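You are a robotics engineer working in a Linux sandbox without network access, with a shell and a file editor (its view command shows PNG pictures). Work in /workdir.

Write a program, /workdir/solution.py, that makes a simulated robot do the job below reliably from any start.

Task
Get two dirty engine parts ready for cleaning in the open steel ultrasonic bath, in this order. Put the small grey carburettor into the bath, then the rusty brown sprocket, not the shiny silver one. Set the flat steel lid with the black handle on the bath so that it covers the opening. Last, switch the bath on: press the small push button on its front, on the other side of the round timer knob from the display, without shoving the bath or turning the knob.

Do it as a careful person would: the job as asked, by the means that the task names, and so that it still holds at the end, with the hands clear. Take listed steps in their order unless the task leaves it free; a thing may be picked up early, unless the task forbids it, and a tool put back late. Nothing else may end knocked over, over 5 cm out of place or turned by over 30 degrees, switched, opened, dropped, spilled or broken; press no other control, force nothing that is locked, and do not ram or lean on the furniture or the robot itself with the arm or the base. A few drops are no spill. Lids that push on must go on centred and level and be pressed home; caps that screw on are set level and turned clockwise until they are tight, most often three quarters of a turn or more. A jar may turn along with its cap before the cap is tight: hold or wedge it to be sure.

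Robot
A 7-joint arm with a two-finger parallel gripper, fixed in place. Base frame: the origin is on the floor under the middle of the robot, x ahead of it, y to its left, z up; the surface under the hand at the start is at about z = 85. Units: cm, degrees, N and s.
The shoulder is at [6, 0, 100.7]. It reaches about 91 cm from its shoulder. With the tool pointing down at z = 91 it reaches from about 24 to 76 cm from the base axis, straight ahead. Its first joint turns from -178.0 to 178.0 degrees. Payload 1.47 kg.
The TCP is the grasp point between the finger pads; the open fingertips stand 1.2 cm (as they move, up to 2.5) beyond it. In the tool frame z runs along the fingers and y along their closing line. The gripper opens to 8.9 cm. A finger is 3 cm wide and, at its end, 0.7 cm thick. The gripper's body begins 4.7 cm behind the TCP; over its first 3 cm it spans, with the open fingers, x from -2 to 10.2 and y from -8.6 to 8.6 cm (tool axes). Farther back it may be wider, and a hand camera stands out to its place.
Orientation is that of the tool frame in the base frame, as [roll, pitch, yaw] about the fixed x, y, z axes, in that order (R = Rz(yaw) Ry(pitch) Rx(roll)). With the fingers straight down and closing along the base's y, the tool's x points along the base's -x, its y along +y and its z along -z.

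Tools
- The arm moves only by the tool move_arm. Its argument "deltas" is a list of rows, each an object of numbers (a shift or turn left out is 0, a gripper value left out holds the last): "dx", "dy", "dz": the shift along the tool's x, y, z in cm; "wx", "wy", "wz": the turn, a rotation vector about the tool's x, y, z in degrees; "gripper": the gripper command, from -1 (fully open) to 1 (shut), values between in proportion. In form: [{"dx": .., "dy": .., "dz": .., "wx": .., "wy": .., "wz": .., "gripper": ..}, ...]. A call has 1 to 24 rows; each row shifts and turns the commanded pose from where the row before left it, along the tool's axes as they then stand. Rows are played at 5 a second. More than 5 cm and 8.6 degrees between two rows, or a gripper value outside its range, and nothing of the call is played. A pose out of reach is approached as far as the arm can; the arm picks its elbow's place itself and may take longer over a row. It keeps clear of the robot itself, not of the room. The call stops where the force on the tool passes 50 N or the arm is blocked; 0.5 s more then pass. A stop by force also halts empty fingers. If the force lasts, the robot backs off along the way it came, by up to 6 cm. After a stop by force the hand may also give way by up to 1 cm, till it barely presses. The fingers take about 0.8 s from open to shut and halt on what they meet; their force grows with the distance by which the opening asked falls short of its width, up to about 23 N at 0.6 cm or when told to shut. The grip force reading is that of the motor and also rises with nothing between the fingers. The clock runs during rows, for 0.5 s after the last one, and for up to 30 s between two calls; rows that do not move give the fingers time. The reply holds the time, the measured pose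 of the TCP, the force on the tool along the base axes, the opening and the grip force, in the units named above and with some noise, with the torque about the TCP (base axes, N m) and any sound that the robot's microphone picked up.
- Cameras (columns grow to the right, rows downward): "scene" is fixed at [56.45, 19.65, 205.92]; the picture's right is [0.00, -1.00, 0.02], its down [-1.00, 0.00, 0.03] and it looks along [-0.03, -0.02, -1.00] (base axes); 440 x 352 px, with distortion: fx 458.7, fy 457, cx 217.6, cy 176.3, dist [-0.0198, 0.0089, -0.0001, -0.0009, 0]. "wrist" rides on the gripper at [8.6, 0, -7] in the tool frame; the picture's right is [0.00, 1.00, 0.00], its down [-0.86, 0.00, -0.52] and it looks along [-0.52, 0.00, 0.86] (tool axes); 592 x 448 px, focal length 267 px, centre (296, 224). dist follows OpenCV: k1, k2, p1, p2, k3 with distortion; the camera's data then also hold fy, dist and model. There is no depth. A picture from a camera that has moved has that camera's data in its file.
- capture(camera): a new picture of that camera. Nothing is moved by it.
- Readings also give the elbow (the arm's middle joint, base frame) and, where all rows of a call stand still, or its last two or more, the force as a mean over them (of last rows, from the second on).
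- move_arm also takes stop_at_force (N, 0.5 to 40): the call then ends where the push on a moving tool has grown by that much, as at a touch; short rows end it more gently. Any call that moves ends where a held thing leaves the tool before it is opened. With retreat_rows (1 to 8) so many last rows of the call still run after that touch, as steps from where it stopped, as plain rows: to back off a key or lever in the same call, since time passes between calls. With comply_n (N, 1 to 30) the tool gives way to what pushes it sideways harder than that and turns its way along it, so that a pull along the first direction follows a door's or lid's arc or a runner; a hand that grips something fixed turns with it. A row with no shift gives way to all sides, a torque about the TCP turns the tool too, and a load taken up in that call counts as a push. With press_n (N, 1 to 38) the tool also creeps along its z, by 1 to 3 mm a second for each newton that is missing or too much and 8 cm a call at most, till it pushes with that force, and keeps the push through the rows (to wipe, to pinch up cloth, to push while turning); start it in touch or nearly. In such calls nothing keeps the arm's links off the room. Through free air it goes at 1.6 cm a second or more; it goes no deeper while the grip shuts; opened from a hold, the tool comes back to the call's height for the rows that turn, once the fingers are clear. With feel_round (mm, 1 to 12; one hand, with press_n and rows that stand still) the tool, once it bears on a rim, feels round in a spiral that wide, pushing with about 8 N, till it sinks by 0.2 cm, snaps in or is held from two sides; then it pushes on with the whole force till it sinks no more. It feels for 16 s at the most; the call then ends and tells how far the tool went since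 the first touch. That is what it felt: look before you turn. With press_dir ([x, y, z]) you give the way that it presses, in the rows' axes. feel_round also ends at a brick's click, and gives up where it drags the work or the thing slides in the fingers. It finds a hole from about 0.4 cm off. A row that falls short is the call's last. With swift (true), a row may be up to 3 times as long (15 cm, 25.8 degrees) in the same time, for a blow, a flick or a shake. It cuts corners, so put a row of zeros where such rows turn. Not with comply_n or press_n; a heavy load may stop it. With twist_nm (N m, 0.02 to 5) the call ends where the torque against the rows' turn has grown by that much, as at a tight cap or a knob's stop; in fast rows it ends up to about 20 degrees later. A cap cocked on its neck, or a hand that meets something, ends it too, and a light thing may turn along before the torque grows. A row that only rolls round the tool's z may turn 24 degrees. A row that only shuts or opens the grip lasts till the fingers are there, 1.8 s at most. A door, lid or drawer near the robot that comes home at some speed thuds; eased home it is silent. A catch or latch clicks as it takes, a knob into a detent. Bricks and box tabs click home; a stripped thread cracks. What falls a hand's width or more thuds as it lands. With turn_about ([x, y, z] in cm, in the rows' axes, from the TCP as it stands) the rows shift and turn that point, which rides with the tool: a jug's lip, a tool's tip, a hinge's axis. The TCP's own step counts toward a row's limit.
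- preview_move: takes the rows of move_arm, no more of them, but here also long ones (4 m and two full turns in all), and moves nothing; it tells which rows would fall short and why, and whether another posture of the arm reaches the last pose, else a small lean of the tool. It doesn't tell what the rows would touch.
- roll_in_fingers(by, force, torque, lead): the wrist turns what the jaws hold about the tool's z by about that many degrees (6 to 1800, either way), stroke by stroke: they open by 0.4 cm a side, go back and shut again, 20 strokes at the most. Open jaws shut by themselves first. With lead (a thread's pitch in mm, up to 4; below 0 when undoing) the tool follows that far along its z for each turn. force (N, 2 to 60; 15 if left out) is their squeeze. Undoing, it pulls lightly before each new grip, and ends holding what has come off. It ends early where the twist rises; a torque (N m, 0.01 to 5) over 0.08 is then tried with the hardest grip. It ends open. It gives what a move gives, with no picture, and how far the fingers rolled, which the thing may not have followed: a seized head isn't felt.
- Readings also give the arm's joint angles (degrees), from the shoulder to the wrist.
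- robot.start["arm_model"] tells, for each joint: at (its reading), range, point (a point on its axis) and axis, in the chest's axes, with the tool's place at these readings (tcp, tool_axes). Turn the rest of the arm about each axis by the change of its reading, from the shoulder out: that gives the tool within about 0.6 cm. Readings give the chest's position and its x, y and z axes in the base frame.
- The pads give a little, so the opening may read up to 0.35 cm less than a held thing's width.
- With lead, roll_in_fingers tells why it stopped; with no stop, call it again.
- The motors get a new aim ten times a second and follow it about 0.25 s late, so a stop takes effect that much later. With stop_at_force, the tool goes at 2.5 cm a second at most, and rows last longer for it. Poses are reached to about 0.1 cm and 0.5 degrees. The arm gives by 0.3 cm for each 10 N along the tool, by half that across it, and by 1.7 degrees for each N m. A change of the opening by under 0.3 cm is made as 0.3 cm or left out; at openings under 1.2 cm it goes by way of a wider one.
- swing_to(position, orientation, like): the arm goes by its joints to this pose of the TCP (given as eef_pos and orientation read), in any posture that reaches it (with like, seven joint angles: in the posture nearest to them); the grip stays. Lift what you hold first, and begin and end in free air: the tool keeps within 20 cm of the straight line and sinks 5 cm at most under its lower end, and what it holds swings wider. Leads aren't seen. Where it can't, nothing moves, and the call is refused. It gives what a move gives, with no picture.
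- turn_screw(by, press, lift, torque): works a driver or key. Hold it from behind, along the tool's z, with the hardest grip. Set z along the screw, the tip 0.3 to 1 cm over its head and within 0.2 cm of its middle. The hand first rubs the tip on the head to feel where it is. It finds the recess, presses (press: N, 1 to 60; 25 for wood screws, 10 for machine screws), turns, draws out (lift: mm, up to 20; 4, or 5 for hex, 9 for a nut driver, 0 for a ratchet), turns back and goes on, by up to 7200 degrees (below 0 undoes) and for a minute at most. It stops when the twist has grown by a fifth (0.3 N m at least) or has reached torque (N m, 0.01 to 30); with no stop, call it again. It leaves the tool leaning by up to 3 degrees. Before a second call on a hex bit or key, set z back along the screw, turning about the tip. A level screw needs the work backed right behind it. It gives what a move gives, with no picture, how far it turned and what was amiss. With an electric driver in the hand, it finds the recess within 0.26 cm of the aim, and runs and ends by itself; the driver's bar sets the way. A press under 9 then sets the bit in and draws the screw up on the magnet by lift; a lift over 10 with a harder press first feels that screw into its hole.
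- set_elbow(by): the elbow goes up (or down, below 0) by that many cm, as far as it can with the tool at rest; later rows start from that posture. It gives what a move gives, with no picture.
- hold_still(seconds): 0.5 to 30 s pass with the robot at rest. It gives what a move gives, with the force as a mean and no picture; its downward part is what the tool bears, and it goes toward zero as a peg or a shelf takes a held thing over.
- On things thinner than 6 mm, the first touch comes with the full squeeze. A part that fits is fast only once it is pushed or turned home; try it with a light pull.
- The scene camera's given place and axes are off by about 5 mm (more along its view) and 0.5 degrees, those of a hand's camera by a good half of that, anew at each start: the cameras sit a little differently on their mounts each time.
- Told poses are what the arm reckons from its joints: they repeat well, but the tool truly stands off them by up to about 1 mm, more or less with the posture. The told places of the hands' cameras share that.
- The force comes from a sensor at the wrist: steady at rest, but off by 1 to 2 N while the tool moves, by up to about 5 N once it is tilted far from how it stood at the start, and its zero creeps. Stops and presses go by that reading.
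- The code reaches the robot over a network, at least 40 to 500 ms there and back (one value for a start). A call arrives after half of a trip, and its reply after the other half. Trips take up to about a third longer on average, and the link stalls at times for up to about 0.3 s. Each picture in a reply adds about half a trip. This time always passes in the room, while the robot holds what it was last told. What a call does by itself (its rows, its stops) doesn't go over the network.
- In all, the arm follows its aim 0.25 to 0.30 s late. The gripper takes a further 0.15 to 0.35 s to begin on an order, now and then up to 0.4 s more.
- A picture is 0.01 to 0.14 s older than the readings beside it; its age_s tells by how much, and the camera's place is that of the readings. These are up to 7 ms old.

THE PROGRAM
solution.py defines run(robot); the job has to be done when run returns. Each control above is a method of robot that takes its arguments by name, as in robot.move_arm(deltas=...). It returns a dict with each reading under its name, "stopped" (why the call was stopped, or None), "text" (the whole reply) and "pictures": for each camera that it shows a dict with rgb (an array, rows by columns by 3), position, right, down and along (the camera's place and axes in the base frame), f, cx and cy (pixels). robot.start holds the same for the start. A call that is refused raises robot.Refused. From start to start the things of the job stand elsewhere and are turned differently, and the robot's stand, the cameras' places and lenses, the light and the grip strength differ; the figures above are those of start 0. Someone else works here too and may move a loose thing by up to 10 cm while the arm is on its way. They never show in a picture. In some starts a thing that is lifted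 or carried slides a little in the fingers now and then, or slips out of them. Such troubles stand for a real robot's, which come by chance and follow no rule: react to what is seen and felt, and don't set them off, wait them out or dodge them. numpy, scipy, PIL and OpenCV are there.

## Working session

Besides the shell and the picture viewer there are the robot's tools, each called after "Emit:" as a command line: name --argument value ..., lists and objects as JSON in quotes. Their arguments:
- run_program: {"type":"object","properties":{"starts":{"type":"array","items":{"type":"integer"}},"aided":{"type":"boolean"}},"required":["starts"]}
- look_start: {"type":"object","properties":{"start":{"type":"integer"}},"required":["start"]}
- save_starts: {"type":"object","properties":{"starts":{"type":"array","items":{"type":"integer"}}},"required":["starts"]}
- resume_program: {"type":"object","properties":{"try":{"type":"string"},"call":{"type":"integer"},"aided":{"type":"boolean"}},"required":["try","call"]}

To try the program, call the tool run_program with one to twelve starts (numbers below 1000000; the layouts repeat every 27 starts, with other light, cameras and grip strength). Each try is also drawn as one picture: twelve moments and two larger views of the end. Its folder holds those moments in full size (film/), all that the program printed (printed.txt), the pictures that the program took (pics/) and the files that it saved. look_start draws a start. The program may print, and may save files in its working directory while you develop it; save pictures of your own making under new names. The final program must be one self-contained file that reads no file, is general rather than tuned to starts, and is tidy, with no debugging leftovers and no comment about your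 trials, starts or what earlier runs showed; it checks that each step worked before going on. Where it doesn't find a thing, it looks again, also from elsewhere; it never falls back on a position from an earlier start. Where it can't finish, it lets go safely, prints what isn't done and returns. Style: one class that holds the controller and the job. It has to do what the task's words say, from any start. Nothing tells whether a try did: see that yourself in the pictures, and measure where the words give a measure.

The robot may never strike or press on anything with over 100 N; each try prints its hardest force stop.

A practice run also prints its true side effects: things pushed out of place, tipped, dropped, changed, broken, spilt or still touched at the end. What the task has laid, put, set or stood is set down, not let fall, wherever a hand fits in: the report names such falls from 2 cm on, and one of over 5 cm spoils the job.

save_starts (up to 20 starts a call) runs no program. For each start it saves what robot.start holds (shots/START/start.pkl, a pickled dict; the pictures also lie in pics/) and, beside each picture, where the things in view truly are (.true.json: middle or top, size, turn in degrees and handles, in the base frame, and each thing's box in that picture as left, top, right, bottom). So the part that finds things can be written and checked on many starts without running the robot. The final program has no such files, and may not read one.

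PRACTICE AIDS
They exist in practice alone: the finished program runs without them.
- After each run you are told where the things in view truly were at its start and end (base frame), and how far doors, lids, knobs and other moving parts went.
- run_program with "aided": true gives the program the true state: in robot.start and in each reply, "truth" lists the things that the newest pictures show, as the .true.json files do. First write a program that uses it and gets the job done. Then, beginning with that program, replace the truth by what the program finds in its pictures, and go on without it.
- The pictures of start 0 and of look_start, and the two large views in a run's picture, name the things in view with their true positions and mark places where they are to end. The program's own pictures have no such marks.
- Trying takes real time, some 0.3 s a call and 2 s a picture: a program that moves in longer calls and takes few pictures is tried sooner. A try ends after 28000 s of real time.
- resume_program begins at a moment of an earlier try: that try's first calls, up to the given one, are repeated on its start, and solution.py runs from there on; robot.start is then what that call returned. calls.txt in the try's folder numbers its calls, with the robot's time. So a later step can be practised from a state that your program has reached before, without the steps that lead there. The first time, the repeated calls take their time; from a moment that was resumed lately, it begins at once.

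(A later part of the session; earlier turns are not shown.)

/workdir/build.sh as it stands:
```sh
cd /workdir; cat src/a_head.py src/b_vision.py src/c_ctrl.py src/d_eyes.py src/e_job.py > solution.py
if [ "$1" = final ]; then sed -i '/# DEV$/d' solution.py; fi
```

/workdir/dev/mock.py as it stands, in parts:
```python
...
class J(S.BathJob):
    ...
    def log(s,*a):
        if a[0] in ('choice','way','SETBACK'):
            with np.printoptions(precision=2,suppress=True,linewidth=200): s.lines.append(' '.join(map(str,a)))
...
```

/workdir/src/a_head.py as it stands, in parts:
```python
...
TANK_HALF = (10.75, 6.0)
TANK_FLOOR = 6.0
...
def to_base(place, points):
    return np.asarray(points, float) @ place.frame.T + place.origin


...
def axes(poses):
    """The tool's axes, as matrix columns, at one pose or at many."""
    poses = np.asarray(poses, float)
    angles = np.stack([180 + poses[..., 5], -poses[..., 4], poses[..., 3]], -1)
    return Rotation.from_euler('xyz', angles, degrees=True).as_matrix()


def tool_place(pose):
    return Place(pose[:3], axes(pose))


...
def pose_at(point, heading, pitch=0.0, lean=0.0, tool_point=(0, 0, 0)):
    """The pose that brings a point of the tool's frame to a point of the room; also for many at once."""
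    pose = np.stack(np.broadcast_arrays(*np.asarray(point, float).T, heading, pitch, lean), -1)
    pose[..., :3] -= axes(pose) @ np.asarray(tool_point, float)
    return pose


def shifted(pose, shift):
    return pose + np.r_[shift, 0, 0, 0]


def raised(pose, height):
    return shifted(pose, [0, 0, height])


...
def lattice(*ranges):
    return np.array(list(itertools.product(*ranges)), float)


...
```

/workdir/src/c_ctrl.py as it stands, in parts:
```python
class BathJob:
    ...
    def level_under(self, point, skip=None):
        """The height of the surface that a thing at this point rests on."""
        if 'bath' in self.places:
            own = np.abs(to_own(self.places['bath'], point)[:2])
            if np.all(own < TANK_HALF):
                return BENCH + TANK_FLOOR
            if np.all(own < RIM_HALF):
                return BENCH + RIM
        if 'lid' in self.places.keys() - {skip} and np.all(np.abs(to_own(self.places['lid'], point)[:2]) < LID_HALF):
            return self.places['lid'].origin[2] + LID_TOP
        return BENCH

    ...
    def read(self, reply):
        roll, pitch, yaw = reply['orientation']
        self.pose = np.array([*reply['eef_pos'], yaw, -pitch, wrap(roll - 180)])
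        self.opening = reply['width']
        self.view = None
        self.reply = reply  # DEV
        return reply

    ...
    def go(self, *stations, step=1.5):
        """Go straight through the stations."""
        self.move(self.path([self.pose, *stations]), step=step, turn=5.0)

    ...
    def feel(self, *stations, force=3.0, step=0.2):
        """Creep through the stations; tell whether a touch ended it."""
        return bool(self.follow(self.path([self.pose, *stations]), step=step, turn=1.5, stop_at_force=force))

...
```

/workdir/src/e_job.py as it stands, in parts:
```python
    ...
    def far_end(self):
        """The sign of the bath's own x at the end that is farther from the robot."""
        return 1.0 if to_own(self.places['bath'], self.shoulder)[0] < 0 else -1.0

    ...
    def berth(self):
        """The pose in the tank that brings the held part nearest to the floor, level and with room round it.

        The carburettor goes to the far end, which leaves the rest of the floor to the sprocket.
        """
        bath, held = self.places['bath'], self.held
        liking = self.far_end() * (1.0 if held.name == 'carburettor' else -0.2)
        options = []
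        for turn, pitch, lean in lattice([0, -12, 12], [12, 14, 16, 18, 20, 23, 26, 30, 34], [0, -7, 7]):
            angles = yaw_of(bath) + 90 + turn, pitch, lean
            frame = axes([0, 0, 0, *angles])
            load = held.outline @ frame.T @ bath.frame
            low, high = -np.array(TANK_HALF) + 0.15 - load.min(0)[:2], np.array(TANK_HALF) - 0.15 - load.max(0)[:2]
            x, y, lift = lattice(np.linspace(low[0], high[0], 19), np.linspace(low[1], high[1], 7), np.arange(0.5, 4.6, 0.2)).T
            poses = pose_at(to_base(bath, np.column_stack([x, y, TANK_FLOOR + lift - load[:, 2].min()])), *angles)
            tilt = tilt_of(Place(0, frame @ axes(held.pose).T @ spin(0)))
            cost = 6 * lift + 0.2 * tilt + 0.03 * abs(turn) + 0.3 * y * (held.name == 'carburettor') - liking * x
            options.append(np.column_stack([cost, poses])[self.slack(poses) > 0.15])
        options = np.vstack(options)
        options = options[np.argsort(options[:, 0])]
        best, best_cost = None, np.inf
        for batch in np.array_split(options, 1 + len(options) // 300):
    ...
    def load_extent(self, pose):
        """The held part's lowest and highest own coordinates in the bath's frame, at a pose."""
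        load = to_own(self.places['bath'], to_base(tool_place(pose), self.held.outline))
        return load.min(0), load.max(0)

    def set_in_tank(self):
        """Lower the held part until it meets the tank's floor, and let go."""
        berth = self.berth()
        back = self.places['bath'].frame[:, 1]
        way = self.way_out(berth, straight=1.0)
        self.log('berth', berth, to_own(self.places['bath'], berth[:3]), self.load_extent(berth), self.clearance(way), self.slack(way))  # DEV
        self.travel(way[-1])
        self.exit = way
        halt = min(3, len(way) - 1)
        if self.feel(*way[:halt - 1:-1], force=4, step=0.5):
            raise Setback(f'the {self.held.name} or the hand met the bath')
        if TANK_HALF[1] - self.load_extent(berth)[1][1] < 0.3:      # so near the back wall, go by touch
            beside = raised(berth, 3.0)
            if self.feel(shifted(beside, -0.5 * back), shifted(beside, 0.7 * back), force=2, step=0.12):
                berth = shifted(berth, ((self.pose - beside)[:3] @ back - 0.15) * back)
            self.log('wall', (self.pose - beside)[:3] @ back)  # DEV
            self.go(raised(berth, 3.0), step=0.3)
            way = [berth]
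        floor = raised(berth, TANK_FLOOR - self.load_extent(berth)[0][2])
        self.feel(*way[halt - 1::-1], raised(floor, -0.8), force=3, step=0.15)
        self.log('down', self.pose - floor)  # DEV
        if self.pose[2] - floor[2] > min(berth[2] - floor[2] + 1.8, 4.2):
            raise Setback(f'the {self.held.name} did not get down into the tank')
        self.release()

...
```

```bash
cd /workdir && wc -l src/*.py && grep -h "^def " src/a_head.py src/b_vision.py | cut -d'(' -f1 | sort | uniq -d; sed -i "s/own = np.abs(to_own(self.places\['bath'\], point)\[:2\])/own = np.abs(to_own(self.places['bath'], point[:3])[:2])/; s/to_own(self.places\['lid'\], point)\[:2\]) < LID_HALF/to_own(self.places['lid'], point[:3])[:2]) < LID_HALF/" src/c_ctrl.py; sh build.sh; OPENBLAS_NUM_THREADS=1 python dev/mock.py 0 0 1 11 15 2>&1 | tail -8
```

```text
  270 src/a_head.py
  325 src/b_vision.py
  252 src/c_ctrl.py
  178 src/d_eyes.py
  296 src/e_job.py
 1321 total
0 2s 110 gc w2.9 p12 h4.6|x-5.1 y-1.4 p12 l7 c0.45/0.87 n8|fall-0.1|gs w6.1 p0 h0.4|x3.4 y1.9 p14 l-7 c0.49/0.83 n11|gl w0.9 p14 h1.1
1 3s 108 gc w2.8 p12 h4.6|x-3.4 y-1.5 p12 l0 c0.50/0.92 n8|fall-0.1|gs w6.1 p0 h0.4|x1.7 y2.9 p12 l7 c0.09/0.13 n11|SLACK-0.14|fall0.1|gl w0.9 p18 h1.1
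11 5s 107 gc w2.8 p18 h4.6|x-3.4 y-1.5 p18 l0 c0.50/0.70 n8|fall-0.1|gs w6.1 p0 h0.4|x3.4 y3.1 p26 l-7 c0.06/0.15 n9|SLACK-0.16|SLACK-0.27|SLACK-0.38|SLACK-0.49|SLACK-0.34|SLACK-0.30|SLACK-0.26|SLACK-0.22|SLACK-0.18|SLACK-0.14|SLACK-0.10|SLACK-0.06|fall1.7|gl 
15 6s 108 gc w2.9 p18 h4.4|x-2.5 y-1.4 p18 l0 c0.50/0.66 n8|fall-0.1|gs w6.1 p0 h0.4|x3.4 y3.1 p26 l-7 c0.05/0.15 n9|SLACK-0.13|SLACK-0.24|SLACK-0.35|SLACK-0.46|SLACK-0.31|SLACK-0.27|SLACK-0.23|SLACK-0.19|SLACK-0.15|SLACK-0.11|SLACK-0.07|fall2.2|gl w0.9 p28 h1
```

```bash
cd /workdir && for s in 13 15 16 9; do grep -h -E "^(choice|touched (wall|True|False).*middle|touched wall)" runs/014_start$s/log.txt | cut -c1-150; done
```

```text
choice [ 8.81  6.8  -1.2  12.    6.    0.    0.45] grasp [36.   14.47 93.26 14.   12.    0.  ] side -180.0 foot [-1.61 -0.    8.11]
choice [92.   -2.2   5.85  1.6  17.    0.  ]
touched wall 5.904674380049741
touched True [ 0.07  0.12  0.14  0.   -0.1   0.4 ] middle [80.02  8.93 92.13]
choice [ 8.36  6.8  -1.2  18.    9.    0.    0.45] grasp [ 56.4   -1.58  93.22 -65.    17.5    0.  ] side 0.0 foot [-2.24  0.    7.91]
choice [93.91 -2.2   5.85  3.85 23.5   0.  ]
touched wall 6.0396054639952155
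touched True [-0.46  0.02  0.55  0.   -1.6  -0.6 ] middle [84.67  8.8  94.44]
choice [ 8.57  6.8  -1.2  19.    6.   12.    0.45] grasp [64.19 -4.86 93.18 -7.   21.    0.  ] side 0.0 foot [-2.64  0.    7.75]
choice [93.36 -2.2   5.85  3.25 22.5   0.  ]
touched wall 6.042349761874448
touched True [-0.48  0.08  0.18  0.   -1.7  -0.3 ] middle [84.62  3.87 93.54]
choice [ 8.81  6.8  -1.2  12.    6.    0.    0.45] grasp [31.74 20.51 93.26 55.   12.    0.  ] side -180.0 foot [-1.61 -0.    8.11]
choice [ 8.81  6.8  -1.2  12.    6.    0.    0.45] grasp [34.53 20.82 93.26 51.   12.    0.  ] side -180.0 foot [-1.61  0.    8.11]
choice [92.05 -2.2   5.85  1.6  16.    0.  ]
touched wall 6.014658060632868
touched True [ 0.04  0.02  0.29  0.2  -0.1  -0.4 ] middle [80.08  8.81 92.34]
```

```bash
cd /workdir && python - <<'E'
s=open('src/e_job.py').read()
s=s.replace("liking = self.far_end() * (1.0 if held.name == 'carburettor' else -0.2)","liking = self.far_end() * (1.5 if held.name == 'carburettor' else -0.1)")
s=s.replace("lattice([0, -12, 12], [12, 14, 16, 18, 20, 23, 26, 30, 34], [0, -7, 7])","lattice([0, -12, 12], np.arange(12, 34, 1.5), [0, -8, 8])")
s=s.replace("np.linspace(low[0], high[0], 19), np.linspace(low[1], high[1], 7)","np.linspace(low[0], high[0], 21), np.linspace(low[1], high[1], 5)")
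a=s.index("        if TANK_HALF[1] - self.load_extent(berth)[1][1] < 0.3:"); b=s.index("        floor = raised(berth, TANK_FLOOR")
s=s[:a]+'''        if TANK_HALF[1] - self.load_extent(berth)[1][1] < 0.3:      # so near the back wall, go by touch
            edge = max(self.held.outline, key=lambda point: back @ axes(berth) @ point)
            beside = pose_at(to_base(tool_place(berth), edge) + [0, 0, 3], *berth[3:] + [0, 4, 0], edge)
            touched = self.feel(shifted(beside, -0.5 * back), shifted(beside, 0.7 * back), force=2, step=0.12)
            error = ((self.pose - beside)[:3] @ back - 0.15) * touched
            self.log('wall', touched, error)  # DEV
            berth, way = shifted(berth, error * back), [shifted(berth, error * back)]
            self.go(shifted(beside, error * back), step=0.3)
'''+s[b:]
open('src/e_job.py','w').write(s)
E
sh build.sh; OPENBLAS_NUM_THREADS=1 python dev/mock.py 0 2>&1 | cut -c1-210
```

```text
0 3s 109 gc w2.9 p12 h4.6|x-5.3 y-1.0 p12 l8 c0.50/1.16 n8|fall-0.1|gs w6.1 p0 h0.4|x2.3 y1.4 p12 l0 c0.36/0.68 n11|fall0.2|gl w0.9 p14 h1.1
1 3s 106 gc w2.8 p12 h4.6|x-5.2 y-0.9 p12 l8 c0.50/1.09 n8|fall-0.1|gs w6.1 p0 h0.4|x2.3 y1.4 p12 l0 c0.36/0.68 n11|fall0.2|gl w0.9 p18 h1.1
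2 3s 114 gc w2.8 p12 h4.6|x-5.2 y-0.9 p12 l8 c0.50/1.09 n8|fall-0.1|gs w6.1 p0 h0.4|x2.3 y1.4 p12 l0 c0.36/0.68 n11|SLACK-0.07|fall0.2|SLACK-0.25|gl w0.9 p20 h1.1
3 3s 114 gc w2.9 p12 h4.9|x-6.5 y-0.9 p12 l8 c0.50/0.87 n8|fall-0.1|gs w6.1 p0 h0.4|x2.3 y1.4 p12 l0 c0.35/0.68 n11|SLACK-0.07|fall0.2|SLACK-0.25|gl w0.9 p20 h1.1
4 4s 107 gc w2.8 p12 h4.6|x4.4 y-0.9 p12 l0 c0.50/0.98 n8|fall-0.1|gs w6.1 p0 h0.4|x-1.5 y2.9 p12 l-8 c0.04/-0.02 n11|fall0.1|gl w0.9 p15 h1.1
5 4s 121 gc w2.8 p16 h4.9|x-6.5 y-0.9 p18 l8 c0.50/0.88 n8|fall-0.1|gs w6.1 p0 h0.4|x0.8 y3.0 p21 l8 c0.14/0.15 n11|SLACK-0.07|gl w0.9 p26 h1.0
6 3s 112 gc w2.9 p16 h4.4|x-6.6 y0.0 p20 l8 c0.36/0.89 n8|fall-0.1|gs w6.1 p0 h0.4|x2.3 y3.0 p21 l0 c0.15/0.15 n11|gl w0.9 p26 h1.0
7 4s 105 gc w2.8 p12 h4.6|x-6.8 y-0.9 p15 l8 c0.49/0.91 n8|fall-0.1|gs w6.1 p0 h0.4|x2.3 y1.4 p12 l0 c0.36/0.68 n11|fall0.2|gl w0.9 p17 h1.1
8 3s 115 gc w2.8 p12 h4.6|x-6.7 y-0.9 p15 l8 c0.50/0.90 n8|fall-0.1|gs w6.1 p0 h0.4|x2.3 y1.4 p12 l0 c0.36/0.67 n11|fall0.2|gl w0.9 p14 h1.1
9 3s 105 gc w2.9 p12 h4.6|x-5.3 y-1.0 p12 l8 c0.50/1.16 n8|fall-0.1|gs w6.1 p0 h0.4|x2.3 y1.4 p12 l0 c0.36/0.67 n11|fall0.2|gl w0.9 p18 h1.1
10 3s 103 gc w2.8 p12 h4.6|x-6.8 y-0.9 p15 l8 c0.49/0.91 n8|fall-0.1|gs w6.1 p0 h0.4|x2.3 y1.4 p12 l0 c0.36/0.67 n11|fall0.2|gl w0.9 p14 h1.1
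11 5s 107 gc w2.8 p18 h4.6|x-6.6 y0.0 p21 l8 c0.50/0.89 n8|fall-0.1|SLACK-0.08|SLACK-0.11|gs w6.1 p0 h0.4|x2.3 y3.1 p24 l0 c0.06/0.15 n10|fall1.2|SLACK-0.05|SLACK-0.32|SLACK-0.07|gl w0.9 p28 h1.0
12 3s 107 gc w2.9 p12 h4.6|x-5.3 y-1.0 p12 l8 c0.50/1.16 n8|fall-0.1|gs w6.1 p0 h0.4|x2.3 y1.4 p12 l0 c0.35/0.68 n11|SLACK-0.06|fall0.2|SLACK-0.25|gl w0.9 p20 h1.1
13 3s 106 gc w2.8 p12 h4.6|x-5.2 y-1.0 p12 l8 c0.50/1.10 n8|fall-0.1|gs w6.1 p0 h0.4|x2.3 y1.4 p12 l0 c0.35/0.68 n11|fall0.2|gl w0.9 p18 h1.1
14 4s 106 gc w2.8 p18 h6.2|x5.6 y-0.8 p18 l0 c0.50/0.99 n8|fall-0.1|gs w6.1 p0 h0.4|x-1.5 y2.9 p15 l-8 c0.15/0.15 n11|SLACK-0.07|gl w0.9 p21 h1.1
15 5s 109 gc w2.9 p18 h4.4|x-6.1 y-0.0 p21 l8 c0.50/1.15 n8|fall-0.1|gs w6.1 p0 h0.4|x2.3 y3.1 p24 l0 c0.06/0.15 n10|fall1.2|SLACK-0.28|SLACK-0.10|gl w0.9 p28 h1.0
16 5s 107 gc w3.0 p22 h4.4|x-6.1 y-0.0 p21 l8 c0.49/1.11 n8|fall-0.1|gs w6.1 p0 h0.4|x1.5 y3.0 p22 l8 c0.07/0.15 n10|fall0.7|SLACK-0.30|SLACK-0.10|gl w0.9 p27 h1.0
17 3s 120 gc w2.8 p12 h4.6|x-5.2 y-1.0 p12 l8 c0.50/1.14 n8|fall-0.1|gs w6.1 p0 h0.4|x2.3 y1.4 p12 l0 c0.35/0.68 n11|fall0.2|gl w0.9 p18 h1.1
18 3s 109 gc w2.9 p12 h4.6|x5.8 y-0.9 p12 l-8 c0.50/1.04 n8|fall-0.1|gs w6.1 p0 h0.4|x-2.3 y2.9 p16 l0 c0.15/0.15 n11|gl w0.9 p20 h1.1
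19 3s 106 gc w2.9 p12 h4.9|x-6.5 y-0.9 p12 l8 c0.50/0.87 n8|fall-0.1|gs w6.1 p0 h0.4|x2.3 y1.4 p12 l0 c0.36/0.68 n11|fall0.2|gl w0.9 p18 h1.1
20 4s 111 gc w2.8 p12 h4.6|x-5.2 y-0.9 p12 l8 c0.50/1.09 n8|fall-0.1|gs w6.1 p0 h0.4|x2.3 y1.4 p12 l0 c0.36/0.68 n11|fall0.2|SLACK-0.15|gl w0.9 p20 h1.1
21 3s 112 gc w2.9 p12 h4.9|x-6.5 y-0.9 p12 l8 c0.50/0.87 n8|fall-0.1|gs w6.1 p0 h0.4|x2.3 y1.4 p12 l0 c0.36/0.68 n11|fall0.2|gl w0.9 p20 h1.1
22 4s 115 gc w2.9 p12 h4.6|x-5.3 y-1.0 p12 l8 c0.50/1.16 n8|fall-0.1|SLACK-0.13|gs w6.1 p0 h0.4|x2.3 y1.4 p14 l0 c0.17/0.42 n11|gl w0.9 p22 h1.0
23 4s 118 gc w2.9 p12 h4.6|x5.8 y-0.9 p12 l-8 c0.50/1.04 n8|fall-0.1|gs w6.1 p0 h0.4|x-2.3 y1.4 p12 l0 c0.15/0.58 n11|fall0.2|SLACK-0.18|gl w0.9 p20 h1.1
24 4s 111 gc w2.8 p14 h4.4|x-5.3 y-1.1 p15 l8 c0.50/1.22 n8|fall-0.1|gs w6.1 p0 h0.4|x1.5 y3.0 p18 l8 c0.15/0.15 n11|SLACK-0.19|gl w0.9 p24 h1.0
25 4s 107 gc w2.8 p12 h4.6|x-5.1 y-0.9 p12 l8 c0.50/1.05 n8|fall-0.1|gs w6.1 p0 h0.4|x2.3 y1.4 p12 l0 c0.34/0.65 n11|fall0.2|SLACK-0.19|gl w0.9 p20 h1.1
26 3s 115 gc w2.8 p15 h4.4|x-5.3 y-1.1 p15 l8 c0.50/1.23 n8|fall-0.1|gs w6.1 p0 h0.4|x1.5 y2.9 p15 l8 c0.15/0.15 n11|SLACK-0.07|gl w0.9 p24 h1.0
```

```bash
cd /workdir && ls && wc -l src/*
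```

```text
build.sh
dev
pics
runs
shots
solution.py
src
src_old
start0
  270 src/a_head.py
  325 src/b_vision.py
  252 src/c_ctrl.py
  178 src/d_eyes.py
  297 src/e_job.py
 1322 total
```

```bash
cd /workdir && cat src/a_head.py src/c_ctrl.py
```

```text
"""Load an ultrasonic bath with a carburettor and a sprocket, cover it and switch it on.

Lengths are in cm and angles in degrees, in the robot's base frame.

A pose of the tool is (x, y, z, heading, pitch, lean). With the last three at
zero the fingers point down and the hand camera stands toward +x. The heading
turns the hand about the vertical, the pitch tips the fingers toward the
camera's side and the lean tips them to its left, along their closing line.

A thing's place is the origin and the axes of its own frame. The bath's own x
runs to the right along its front and its y from the front to the back.
"""
import functools
import itertools
from collections import namedtuple

import cv2
import numpy as np
from scipy.optimize import least_squares
from scipy.spatial import ConvexHull
from scipy.spatial.transform import Rotation

# The arm and the hand.
ARM_SPAN = 64.7          # shoulder to wrist, all but stretched
WRIST_BACK = 24.7        # the wrist behind the TCP
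WRIST_ASIDE = 7.6        # and beside the tool's axis
WRIST_GIRTH = 6.5
FULL_OPENING = 8.9
EYE = np.array([8.6, 0.0, -7.0])

# The bench's top, and the things' measures from the middles of their feet.
BENCH = 85.0
RIM = 18.0
RIM_HALF = (13.5, 8.8)
TANK_HALF = (10.75, 6.0)
TANK_FLOOR = 6.0
KNOB_TO_BUTTON = 6.2
BUTTON_HEIGHT = 2.6
LID_HALF = (13.1, 8.4)
LID_TOP = 0.5
HANDLE = 2.65
HANDLE_WIDTH = 0.9
SPROCKET_RADIUS = 3.05
SPROCKET_TOP = 0.6
BULK = np.array([0.1, 0.0, -0.5])      # the carburettor's centre of mass, from the middle of its bore

Place = namedtuple('Place', 'origin frame')
# A picture without distortion, the mask of its usable pixels, and its camera's place and matrix.
View = namedtuple('View', 'rgb clear eye matrix')
# A way to take a thing: the tool's pose, the thing's width there and the opening to come in with.
Grasp = namedtuple('Grasp', 'merit pose width opening')
# A thing in the fingers: the tool's pose as it was taken, and its place and outline in the tool's frame.
Held = namedtuple('Held', 'name pose width place outline')


class Setback(Exception):
    """A step did not work out."""


# ---------------------------------------------------------------- geometry

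def wrap(angle, period=360.0):
    return (angle + period / 2) % period - period / 2


def along(yaw):
    return np.array([np.cos(np.radians(yaw)), np.sin(np.radians(yaw)), 0.0])


def spin(yaw):
    return np.column_stack([along(yaw), along(yaw + 90), [0, 0, 1]])


def upright(point, yaw):
    return Place(np.array(point, float), spin(yaw))


def yaw_of(place):
    return np.degrees(np.arctan2(place.frame[1, 0], place.frame[0, 0]))


def tilt_of(place):
    return np.degrees(np.arccos(np.clip(place.frame[2, 2], -1, 1)))


def to_base(place, points):
    return np.asarray(points, float) @ place.frame.T + place.origin


def to_own(place, points):
    return (np.asarray(points, float) - place.origin) @ place.frame


def nudged(place, change):
    """A place shifted by three numbers and turned by the rotation vector after them."""
    return Place(place.origin + change[:3], cv2.Rodrigues(np.radians(change[3:6]))[0] @ place.frame)


def apart(point, other):
    """The distance between two points, seen from above."""
    return np.linalg.norm(np.asarray(point)[..., :2] - np.asarray(other)[..., :2], axis=-1)


def axes(poses):
    """The tool's axes, as matrix columns, at one pose or at many."""
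    poses = np.asarray(poses, float)
    angles = np.stack([180 + poses[..., 5], -poses[..., 4], poses[..., 3]], -1)
    return Rotation.from_euler('xyz', angles, degrees=True).as_matrix()


def tool_place(pose):
    return Place(pose[:3], axes(pose))


def angles_of(frame):
    """The heading, pitch and lean that give the tool these axes."""
    roll, pitch, yaw = Rotation.from_matrix(frame).as_euler('xyz', degrees=True)
    return yaw, -pitch, wrap(roll - 180)


def pose_at(point, heading, pitch=0.0, lean=0.0, tool_point=(0, 0, 0)):
    """The pose that brings a point of the tool's frame to a point of the room; also for many at once."""
    pose = np.stack(np.broadcast_arrays(*np.asarray(point, float).T, heading, pitch, lean), -1)
    pose[..., :3] -= axes(pose) @ np.asarray(tool_point, float)
    return pose


def shifted(pose, shift):
    return pose + np.r_[shift, 0, 0, 0]


def raised(pose, height):
    return shifted(pose, [0, 0, height])


def fingertip(opening):
    """How far the fingertips stand beyond the TCP; their links swing on an arc."""
    return np.sqrt(5.5 ** 2 - (opening / 2 - 0.9) ** 2) - 3.0


# ------------------------------------------------------------------ shapes

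def lattice(*ranges):
    return np.array(list(itertools.product(*ranges)), float)


def span(start, end, pitch):
    return np.linspace(start, end, 2 + int(abs(end - start) / pitch))


def block(low, high, pitch=0.25):
    return lattice(*(span(start, end, pitch) for start, end in zip(low, high)))


def drum(axis, start, end, radius, aside=0.0):
    """Points on a cylinder along one of the axes."""
    points = [np.roll([run, *(size * along(angle)[:2])], axis) for run in span(start, end, 0.25)
              for size in (radius, radius / 2) for angle in range(0, 360, 12)]
    return np.array(points) + [0, aside, 0]


def corners(points):
    return points[ConvexHull(points).vertices]


def rectangle(half, z):
    return np.array([(x * half[0], y * half[1], z) for x, y in [(1, 1), (-1, 1), (-1, -1), (1, -1), (1, 1)]])


def dashes(*lines, pitch=0.6):
    """Short pieces along polylines, as pairs of points, leaving out the corners."""
    pieces = []
    for line in lines:
        for start, end in zip(line, line[1:]):
            points = np.linspace(start, end, 4 + int(np.linalg.norm(end - start) / pitch))[1:-1]
            pieces += zip(points, points[1:])
    return np.array(pieces)


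# The things, in convex parts. The carburettor's origin is the middle of its bore.
PARTS = {
    'bath': [block(low, high, 30) for low, high in [
        ((-13.6, -8.9, 0), (13.6, 8.9, TANK_FLOOR)), ((2, -10.8, 1.9), (4.6, -8, 4.5)),     # body, knob
        ((-13.6, -8.9, 0), (-TANK_HALF[0], 8.9, RIM)), ((TANK_HALF[0], -8.9, 0), (13.6, 8.9, RIM)),
        ((-13.6, -8.9, 0), (13.6, -TANK_HALF[1], RIM)), ((-13.6, TANK_HALF[1], 0), (13.6, 8.9, RIM))]],
    'carburettor': [
        block((-2, -2, -3.85), (2, 2, -1.6)), block((-2.25, -2.25, -1.6), (2.25, 2.25, -1.3)),  # bowl
        drum(0, -2.3, 2.3, 1.4), drum(0, -3.55, -2.3, 1.78),                                    # bore, bell
        np.vstack([drum(0, 2.3, 2.9, 1.9), drum(0, 2.3, 2.9, 0.6, 2.4), drum(0, 2.3, 2.9, 0.6, -2.4)]),
        drum(0, 2.9, 3.55, 0.25, 2.4), drum(0, 2.9, 3.55, 0.25, -2.4),                          # flange, studs
        drum(2, 0, 2.6, 1.2), drum(2, 2.6, 3.35, 1.4), drum(2, 3.35, 4.75, 0.38)],              # tower
    'sprocket': [drum(2, 0, SPROCKET_TOP, SPROCKET_RADIUS)],
    'lid': [block((-LID_HALF[0], -LID_HALF[1], 0), (*LID_HALF, LID_TOP), 2.5),
            block((-4.5, -0.45, LID_TOP), (4.5, 0.45, 3.1), 10)]}
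CORNERS = {name: [corners(part) for part in parts] for name, parts in PARTS.items()}
BOXES = {name: [(part.min(0), part.max(0)) for part in parts] for name, parts in PARTS.items()}
OUTLINES = {'carburettor': corners(np.vstack(PARTS['carburettor']))[::2],
            'sprocket': drum(2, 0, 0.1, SPROCKET_RADIUS)[:30], 'lid': PARTS['lid'][0][::2]}

# Edges, each with its brighter side on the left.
RIM_EDGES = dashes(rectangle(RIM_HALF, RIM), rectangle(TANK_HALF, RIM)[::-1])
PLATE_EDGES = dashes(rectangle(LID_HALF, LID_TOP - 0.1))
HANDLE_EDGES = dashes(rectangle((4.4, HANDLE_WIDTH / 2), HANDLE)[::-1], pitch=0.25)


def rested(name, place, level):
    """A place raised or lowered until the thing rests on a level."""
    return Place(place.origin + [0, 0, level - to_base(place, OUTLINES[name])[:, 2].min()], place.frame)


def finger_edges(opening):
    """The edges of the fingertips that the hand camera sees, in the tool's frame."""
    half, tip = opening / 2 + 0.1, fingertip(opening) - 0.035
    line = np.array([(1.35, half + 0.7, tip), (1.35, half, tip), (-1.64, half, tip), (-1.64, half, tip - 3)])
    return dashes(line[::-1], line * [1, -1, 1], pitch=0.15)


def hand_parts(opening):
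    """Convex parts round what the hand camera sees of the hand, in the tool's frame."""
    half, tip = opening / 2, fingertip(opening)
    finger = np.vstack([lattice([-1.8, 1.8], [half - 0.25, half + 1.0], [tip + 0.25]),
                        lattice([-1.8, 1.8], [half - 0.25, half + 1.9], [tip - 3.7])])
    link = np.vstack([lattice([-1.2, 1.6], [half - 0.2, half + 2.4], [tip - 3.2]),
                      lattice([-1.2, 1.6], [1.5, 5.4 + 0.45 * opening], [-3.8 - 0.35 * opening])])
    return [finger, link, finger * [1, -1, 1], link * [1, -1, 1], lattice([-2.6, 2.6], [-5.5, 5.5], [-4.4, -6])]


@functools.lru_cache
def hand_outline(opening):
    """Points on the fingers, their links, the body, the housings and the flange, in the tool's frame."""
    half, tip = opening / 2, fingertip(opening)
    knuckle = [np.interp(opening, [0, 2.9, 6.2, 8.9], values)
               for values in ([5.2, 6.5, 7.85, 8.7], [-3.7, -4.5, -5.7, -6.8])]
    side = [lattice([-1.55, -0.5, 0.5, 1.55], [half, half + 0.7], [tip]),
            lattice([-1.55, 1.55], [half + 1.3], tip - np.array([1, 2.5, 4.2])),
            *(lattice([-0.7, 0.7], [y], [z]) for y, z in np.linspace([half + 1.7, tip - 4.6], knuckle, 8))]
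    parts = side + [points * [1, -1, 1] for points in side]
    for x, z in np.linspace([2.3, -4.8], [3.8, -15.6], 8):
        parts.append(lattice([-x, 0, x], [-5.1, -2, 2, 5.1], [z]))
    housings = [np.linspace([7.4, -7.9], [9.7, -6.6], 5), [[10.8, -8.6], [8.6, -9.9], [6, -10.6]],
                np.linspace([-5.42, -8.15], [-5.42, -12], 10), [[-4.2, -8.15]]]
    parts += [lattice([x], [-1.5, 1.5], [z]) for x, z in np.vstack(housings)]
    parts += [[5 * along(angle) + [0, 0, z] for angle in range(0, 360, 45)] for z in (-17, -21, -25)]
    return np.vstack(parts)


def pinches(points):
    """Firm ways to pinch a body, given as points in the tool's axes, as rows of (x, y, tip's z, width).

    In each the body is as thick right between the pads as it is wide in all that the fingers sweep.
    """
    cell, size = 0.25, 56
    cells = tuple(np.round(points[:, [0, 2]] / cell).astype(int).T + size // 2)
    left, right = np.full((2, size, size), -20, np.float32)
    np.maximum.at(left, cells, points[:, 1])
    np.maximum.at(right, cells, -points[:, 1])

    def swept(image, half, lead):
        """The most within `half` cm to each side, up to `lead` cm beyond the tip."""
        wide = np.maximum.accumulate(cv2.dilate(image, np.ones((1 + 2 * round(half / cell), 1))), axis=1)
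        return wide[:, np.clip(np.arange(size) + round(lead / cell), 0, size - 1)]

    left, right = (cv2.morphologyEx(side, cv2.MORPH_CLOSE, np.ones((2, 2))) for side in (left, right))
    width = swept(left, 1.75, 0.25) + swept(right, 1.75, 0.25)
    firm = (swept(left + right, 1.0, -0.75) > np.maximum(width - 0.25, 1.5)) & (swept(left, 2.0, -4.5) < -10)
    middle = (swept(left, 1.75, 0.25) - swept(right, 1.75, 0.25)) / 2
    x, z = cell * (np.array(np.nonzero(firm)) - size // 2)
    return np.column_stack([x, middle[firm], z, width[firm]])


class BathJob:
    """The arm's controller, its eyes and the job."""

    def __init__(self, robot):
        self.robot = robot
        self.shoulder = np.add(robot.start['chest position'], robot.start['arm_model']['point'][0])
        self.places = {}            # where each thing was last seen or put
        self.hints = {}             # for a thing whose place is not known, a point to look at first
        self.mount = np.zeros(3)    # how far the hand camera stands off its told place
        self.lookout = None         # the pose over the bath, and the view from it before the present step
        self.held = None            # the thing in the fingers
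        self.exit = []              # the stations from the hand's work back into free air
        self.retakes = 0            # how often a fallen part has been reached for in the tank
        self.read(robot.start)

    # ------------------------------------------------------- reach and room

    def bearing(self, point):
        """The direction of a point, seen from the shoulder."""
        offset = np.asarray(point)[..., :2] - self.shoulder[:2]
        return np.degrees(np.arctan2(offset[..., 1], offset[..., 0]))

    def wrist(self, poses):
        """The wrist's position and the last joint's angle, with the elbow up."""
        frames = axes(poses)
        hub = poses[..., :3] - WRIST_BACK * frames[..., 2]
        inward = np.einsum('...i,...ij->...j', self.shoulder - hub, frames[..., :2])
        inward /= np.linalg.norm(inward, axis=-1, keepdims=True)
        wrist = hub + WRIST_ASIDE * np.einsum('...ij,...j->...i', frames[..., :2], inward)
        return wrist, np.degrees(np.arctan2(inward[..., 1], -inward[..., 0]))

    def slack(self, poses):
        """The reach to spare at each pose; below zero it is not reached."""
        wrist, roll = self.wrist(poses)
        stretch = np.linalg.norm(wrist - self.shoulder, axis=-1)
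        return np.min([ARM_SPAN - stretch, stretch - 23, apart(wrist, self.shoulder) - 9,
                       (160 - np.abs(roll)) / 5], axis=0)

    def gaps(self, poses, opening=None, skip=None):
        """For each pose, the gaps between the known things and the points of the hand and its load."""
        poses = np.atleast_2d(poses)
        outline = hand_outline(round(self.opening if opening is None else opening, 1))
        if self.held:
            outline = np.vstack([outline, self.held.outline])
        points = outline @ axes(poses).transpose(0, 2, 1) + poses[:, None, :3]
        points = np.concatenate([points, self.wrist(poses)[0][:, None]], axis=1)
        gaps = np.full(points.shape[:2], 99, np.float32)
        for name in self.places.keys() - {skip}:
            own = np.moveaxis(to_own(self.places[name], points), 2, 0).astype(np.float32, order='C')
            for low, high in np.float32(BOXES[name])[..., None, None]:
                beyond = np.maximum(low - own, own - high)
                outside = np.sqrt(np.sum(np.maximum(beyond, 0) ** 2, axis=0))
                gaps = np.minimum(gaps, outside + np.minimum(beyond.max(0), 0))
        gaps[:, -1] -= WRIST_GIRTH
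        return gaps

    def clearance(self, poses, opening=None, skip=None):
        """The least of those gaps at each pose."""
        poses = np.atleast_2d(poses)
        batches = np.array_split(poses, 1 + len(poses) // 100)
        return np.concatenate([self.gaps(batch, opening, skip).min(1) for batch in batches])

    def level_under(self, point, skip=None):
        """The height of the surface that a thing at this point rests on."""
        if 'bath' in self.places:
            own = np.abs(to_own(self.places['bath'], point[:3])[:2])
            if np.all(own < TANK_HALF):
                return BENCH + TANK_FLOOR
            if np.all(own < RIM_HALF):
                return BENCH + RIM
        if 'lid' in self.places.keys() - {skip} and np.all(np.abs(to_own(self.places['lid'], point[:3])[:2]) < LID_HALF):
            return self.places['lid'].origin[2] + LID_TOP
        return BENCH

    def in_tank(self, point):
        return self.level_under(point) == BENCH + TANK_FLOOR and point[2] < BENCH + RIM - 1

    # ---------------------------------------------------------------- paths

    def path(self, stations, arc=False):
        """Closely spaced poses through the stations, straight or in arcs round the shoulder.

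        The heading turns the way round that keeps the last joint off its limit.
        """
        stations = np.array(stations, float)
        bearings = self.bearing(stations)
        stations[:, 3] = bearings + wrap(stations[:, 3] - bearings)
        poses = [stations[:1]]
        for a, b in zip(stations, stations[1:]):
            count = 2 + int(max(np.linalg.norm(b[:3] - a[:3]) / 1.5, np.abs(b[3:] - a[3:]).max() / 4))
            leg = np.linspace(a, b, count)
            if arc:
                turn = np.radians(np.linspace(self.bearing(a), self.bearing(b), count))
                radius = np.linspace(apart(a, self.shoulder), apart(b, self.shoulder), count)
                leg[:, :2] = self.shoulder[:2] + radius[:, None] * np.c_[np.cos(turn), np.sin(turn)]
            poses.append(leg[1:])
        return np.vstack(poses)

    def route(self, start, goal):
        """A free way between two poses: direct, or else by way of two higher ones."""
        needs = [(min(2.0, self.clearance(end)[0] - 0.15), min(0.4, self.slack(end) - 0.05)) for end in (start, goal)]

        def free(a, b, gap, spare):
            poses = self.path([a, b], arc=True)
            return self.slack(poses).min() >= spare and self.clearance(poses).min() >= gap

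        def outlets(pose, gap, spare):
            sidesteps = [(0, 0), (-8, 0), *itertools.product([4, 9, 16, 26], [0, -45, 45, -85, 85])]
            for (distance, side), height in itertools.product(sidesteps, [0, 110, 116, 122]):
                via = shifted(pose, -distance * along(self.bearing(pose) + side))
                via[2] = max(pose[2], height)
                if height > pose[2] or height == 0:
                    yield via, functools.lru_cache(functools.partial(free, pose, via, gap, spare))

        loosest = np.min(needs, axis=0)
        if free(start, goal, *loosest):
            return self.path([start, goal], arc=True)
        pairs = list(itertools.product(outlets(start, *needs[0]), outlets(goal, *needs[1])))
        ways = np.array([[start, first[0], last[0], goal] for first, last in pairs])
        lengths = np.linalg.norm(np.diff(ways[..., :3], axis=1), axis=2).sum(1)
        for index in np.argsort(lengths, kind='stable'):
            (first, first_free), (last, last_free) = pairs[index]
            if first_free() and last_free() and free(first, last, *loosest):
                return self.path(ways[index], arc=True)
        raise Setback('no free way for the arm')

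    def way_out(self, pose, opening=None, skip=None, straight=3.0):
        """Stations from a pose up into free air: a straight leg, then always the roomiest step."""
        sunk = self.in_tank(pose)
        way = [pose, raised(pose, straight) if sunk else shifted(pose, -straight * axes(pose)[:, 2])]
        steps = lattice([-0.5, 0, 0.5], [-0.5, 0, 0.5], [1.5], [0], [-3, 0, 3], [-2.5, 0, 2.5])
        effort = np.abs(steps) @ [0.05, 0.05, 0, 0, 0.02, 0.02]
        top = BENCH + RIM + 5 if sunk else pose[2] + 5
        while way[-1][2] < top or self.clearance(way[-1], opening)[0] < 2.0:
            if len(way) > 20:
                raise Setback('no way up into free air')
            options = way[-1] + steps
            room = np.column_stack([self.gaps(options, opening, skip), self.slack(options), np.full(len(steps), 1.5)])
            way.append(options[np.argmin(0.1 * np.log(np.exp(-np.maximum(room, -5) / 0.1).sum(1)) + effort)])
        return np.array(way)

    # ----------------------------------------------------------- controller

    def read(self, reply):
        roll, pitch, yaw = reply['orientation']
        self.pose = np.array([*reply['eef_pos'], yaw, -pitch, wrap(roll - 180)])
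        self.opening = reply['width']
        self.view = None
        self.reply = reply  # DEV
        return reply

    def play(self, poses, **options):
        """Play the rows that lead through some poses; tell why the call stopped, if it did."""
        frames = axes(poses)
        shifts = np.einsum('nij,ni->nj', frames[:-1], np.diff(poses[:, :3], axis=0))
        turns = Rotation.from_matrix(frames[:-1].transpose(0, 2, 1) @ frames[1:]).as_rotvec(degrees=True)
        rows = [dict(zip(('dx', 'dy', 'dz', 'wx', 'wy', 'wz'), row)) for row in np.hstack([shifts, turns]).tolist()]
        stopped = self.read(self.robot.move_arm(deltas=rows, **options))['stopped']
        self.log('play', poses[-1], '->', self.pose, self.reply['wrist_force'], self.opening, np.round(self.reply['joint angles']), (stopped or '')[:60], self.reply.get('heard') or '', self.reply['time_s'])  # DEV
        if self.held and self.opening < self.held.width - 0.75:
            name, self.held = self.held.name, None
            self.hints[name] = self.pose[:3]
            raise Setback(f'the {name} slipped out of the fingers')
        return stopped

    def follow(self, poses, step=4.0, turn=8.0, **options):
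        """Play a path, by at most `step` cm and `turn` degrees a row; tell why it stopped, if it did."""
        moves = np.diff(poses, axis=0)
        effort = np.r_[0, np.cumsum(1e-6 + np.maximum(
            np.linalg.norm(moves[:, :3], axis=1) / step, np.abs(moves[:, 3:]).sum(1) / turn))]
        easing = [0.25, 0.5, 0.75] if step > 1 else []
        pace = np.r_[easing, np.ones(int(max(0, np.ceil(effort[-1] - 2 * sum(easing))))), easing[::-1]]
        marks = np.r_[0, np.cumsum(pace)] / pace.sum() * effort[-1]
        aims = np.column_stack([np.interp(marks, effort, column) for column in poses.T])
        for chunk in np.array_split(aims[1:], -(-len(pace) // 24)):
            start = self.pose + np.r_[0, 0, 0, 360 * np.round((chunk[0, 3] - self.pose[3]) / 360), 0, 0]
            stopped = self.play(np.vstack([start, chunk]), **options)
            if stopped:
                return stopped
            if not self.is_at(chunk[-1], 1.0):
                raise Setback('the arm fell short of its aim')
        return None

    def is_at(self, pose, tolerance):
        return (np.linalg.norm(self.pose[:3] - pose[:3]) < tolerance
                and np.abs(wrap(self.pose[3:] - pose[3:])).max() < 4 * tolerance)

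    def move(self, poses, **pace):
        """Follow a path on which nothing should be in the way."""
        stopped = self.follow(poses, **pace)
        if stopped:
            raise Setback('the arm was stopped: ' + stopped)

    def go(self, *stations, step=1.5):
        """Go straight through the stations."""
        self.move(self.path([self.pose, *stations]), step=step, turn=5.0)

    def travel(self, goal):
        """Go to a pose through free air."""
        if not self.is_at(goal, 0.3):
            self.move(self.route(self.pose, goal), **(dict(step=3.0, turn=6.0) if self.held else {}))

    def feel(self, *stations, force=3.0, step=0.2):
        """Creep through the stations; tell whether a touch ended it."""
        return bool(self.follow(self.path([self.pose, *stations]), step=step, turn=1.5, stop_at_force=force))

    def leave(self):
        """Back out into free air, from the nearest point of the way out."""
        if len(self.exit):
            way = self.path(self.exit)
            nearest = np.argmin(np.linalg.norm(way[:, :3] - self.pose[:3], axis=1))
            if nearest + 1 < len(way):
                self.go(*way[nearest + 1:])
            self.exit = []

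    def swing(self, pose):
        """Go to a pose by the joints, into the posture with the elbow upright."""
        like = [self.bearing(pose), 0, 0, 80, 0, 100, -self.wrist(pose)[1]]
        self.read(self.robot.swing_to(
            position=pose[:3].tolist(), like=[float(angle) for angle in like],
            orientation=[float(wrap(180 + pose[5])), float(-pose[4]), float(wrap(pose[3]))]))
        self.log('swing', pose, self.reply['joint angles'])  # DEV

    def set_opening(self, opening):
        opening = np.clip(opening, 0, FULL_OPENING)
        if abs(opening - self.opening) > 0.15:
            self.read(self.robot.move_arm(deltas=[{'gripper': float(1 - 2 * opening / FULL_OPENING)}]))
            self.log('opening', opening, self.opening, self.reply['gripper_force'], self.reply['wrist_force'], self.pose)  # DEV

    def grip(self, name, width):
        """Shut the fingers on a thing and check its width."""
        asked = max(0.0, width - 1.4)
        self.set_opening(asked)
        if not max(asked + 0.35, width - 0.9) < self.opening < width + 0.7:
            raise Setback(f'the fingers did not get the {name}')
        place, tool = self.places.pop(name), tool_place(self.pose)
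        self.held = Held(name, self.pose, self.opening, Place(to_own(tool, place.origin), tool.frame.T @ place.frame),
                         to_own(tool, to_base(place, OUTLINES[name])))

    def release(self):
        """Let go of what has been set down, and back out."""
        held, tool = self.held, tool_place(self.pose)
        self.held = None
        self.set_opening(held.width + (2.0 if held.name == 'lid' else 1.0))
        self.places[held.name] = Place(to_base(tool, held.place.origin), tool.frame @ held.place.frame)
        self.exit = self.way_out(self.pose, skip=held.name)
        self.leave()

    def log(self, *a):  # DEV
        with np.printoptions(precision=2, suppress=True, linewidth=250), open('log.txt', 'a') as f:  # DEV
            print(*[round(float(x), 2) if isinstance(x, (float, np.floating)) else x for x in a], file=f)  # DEV
```

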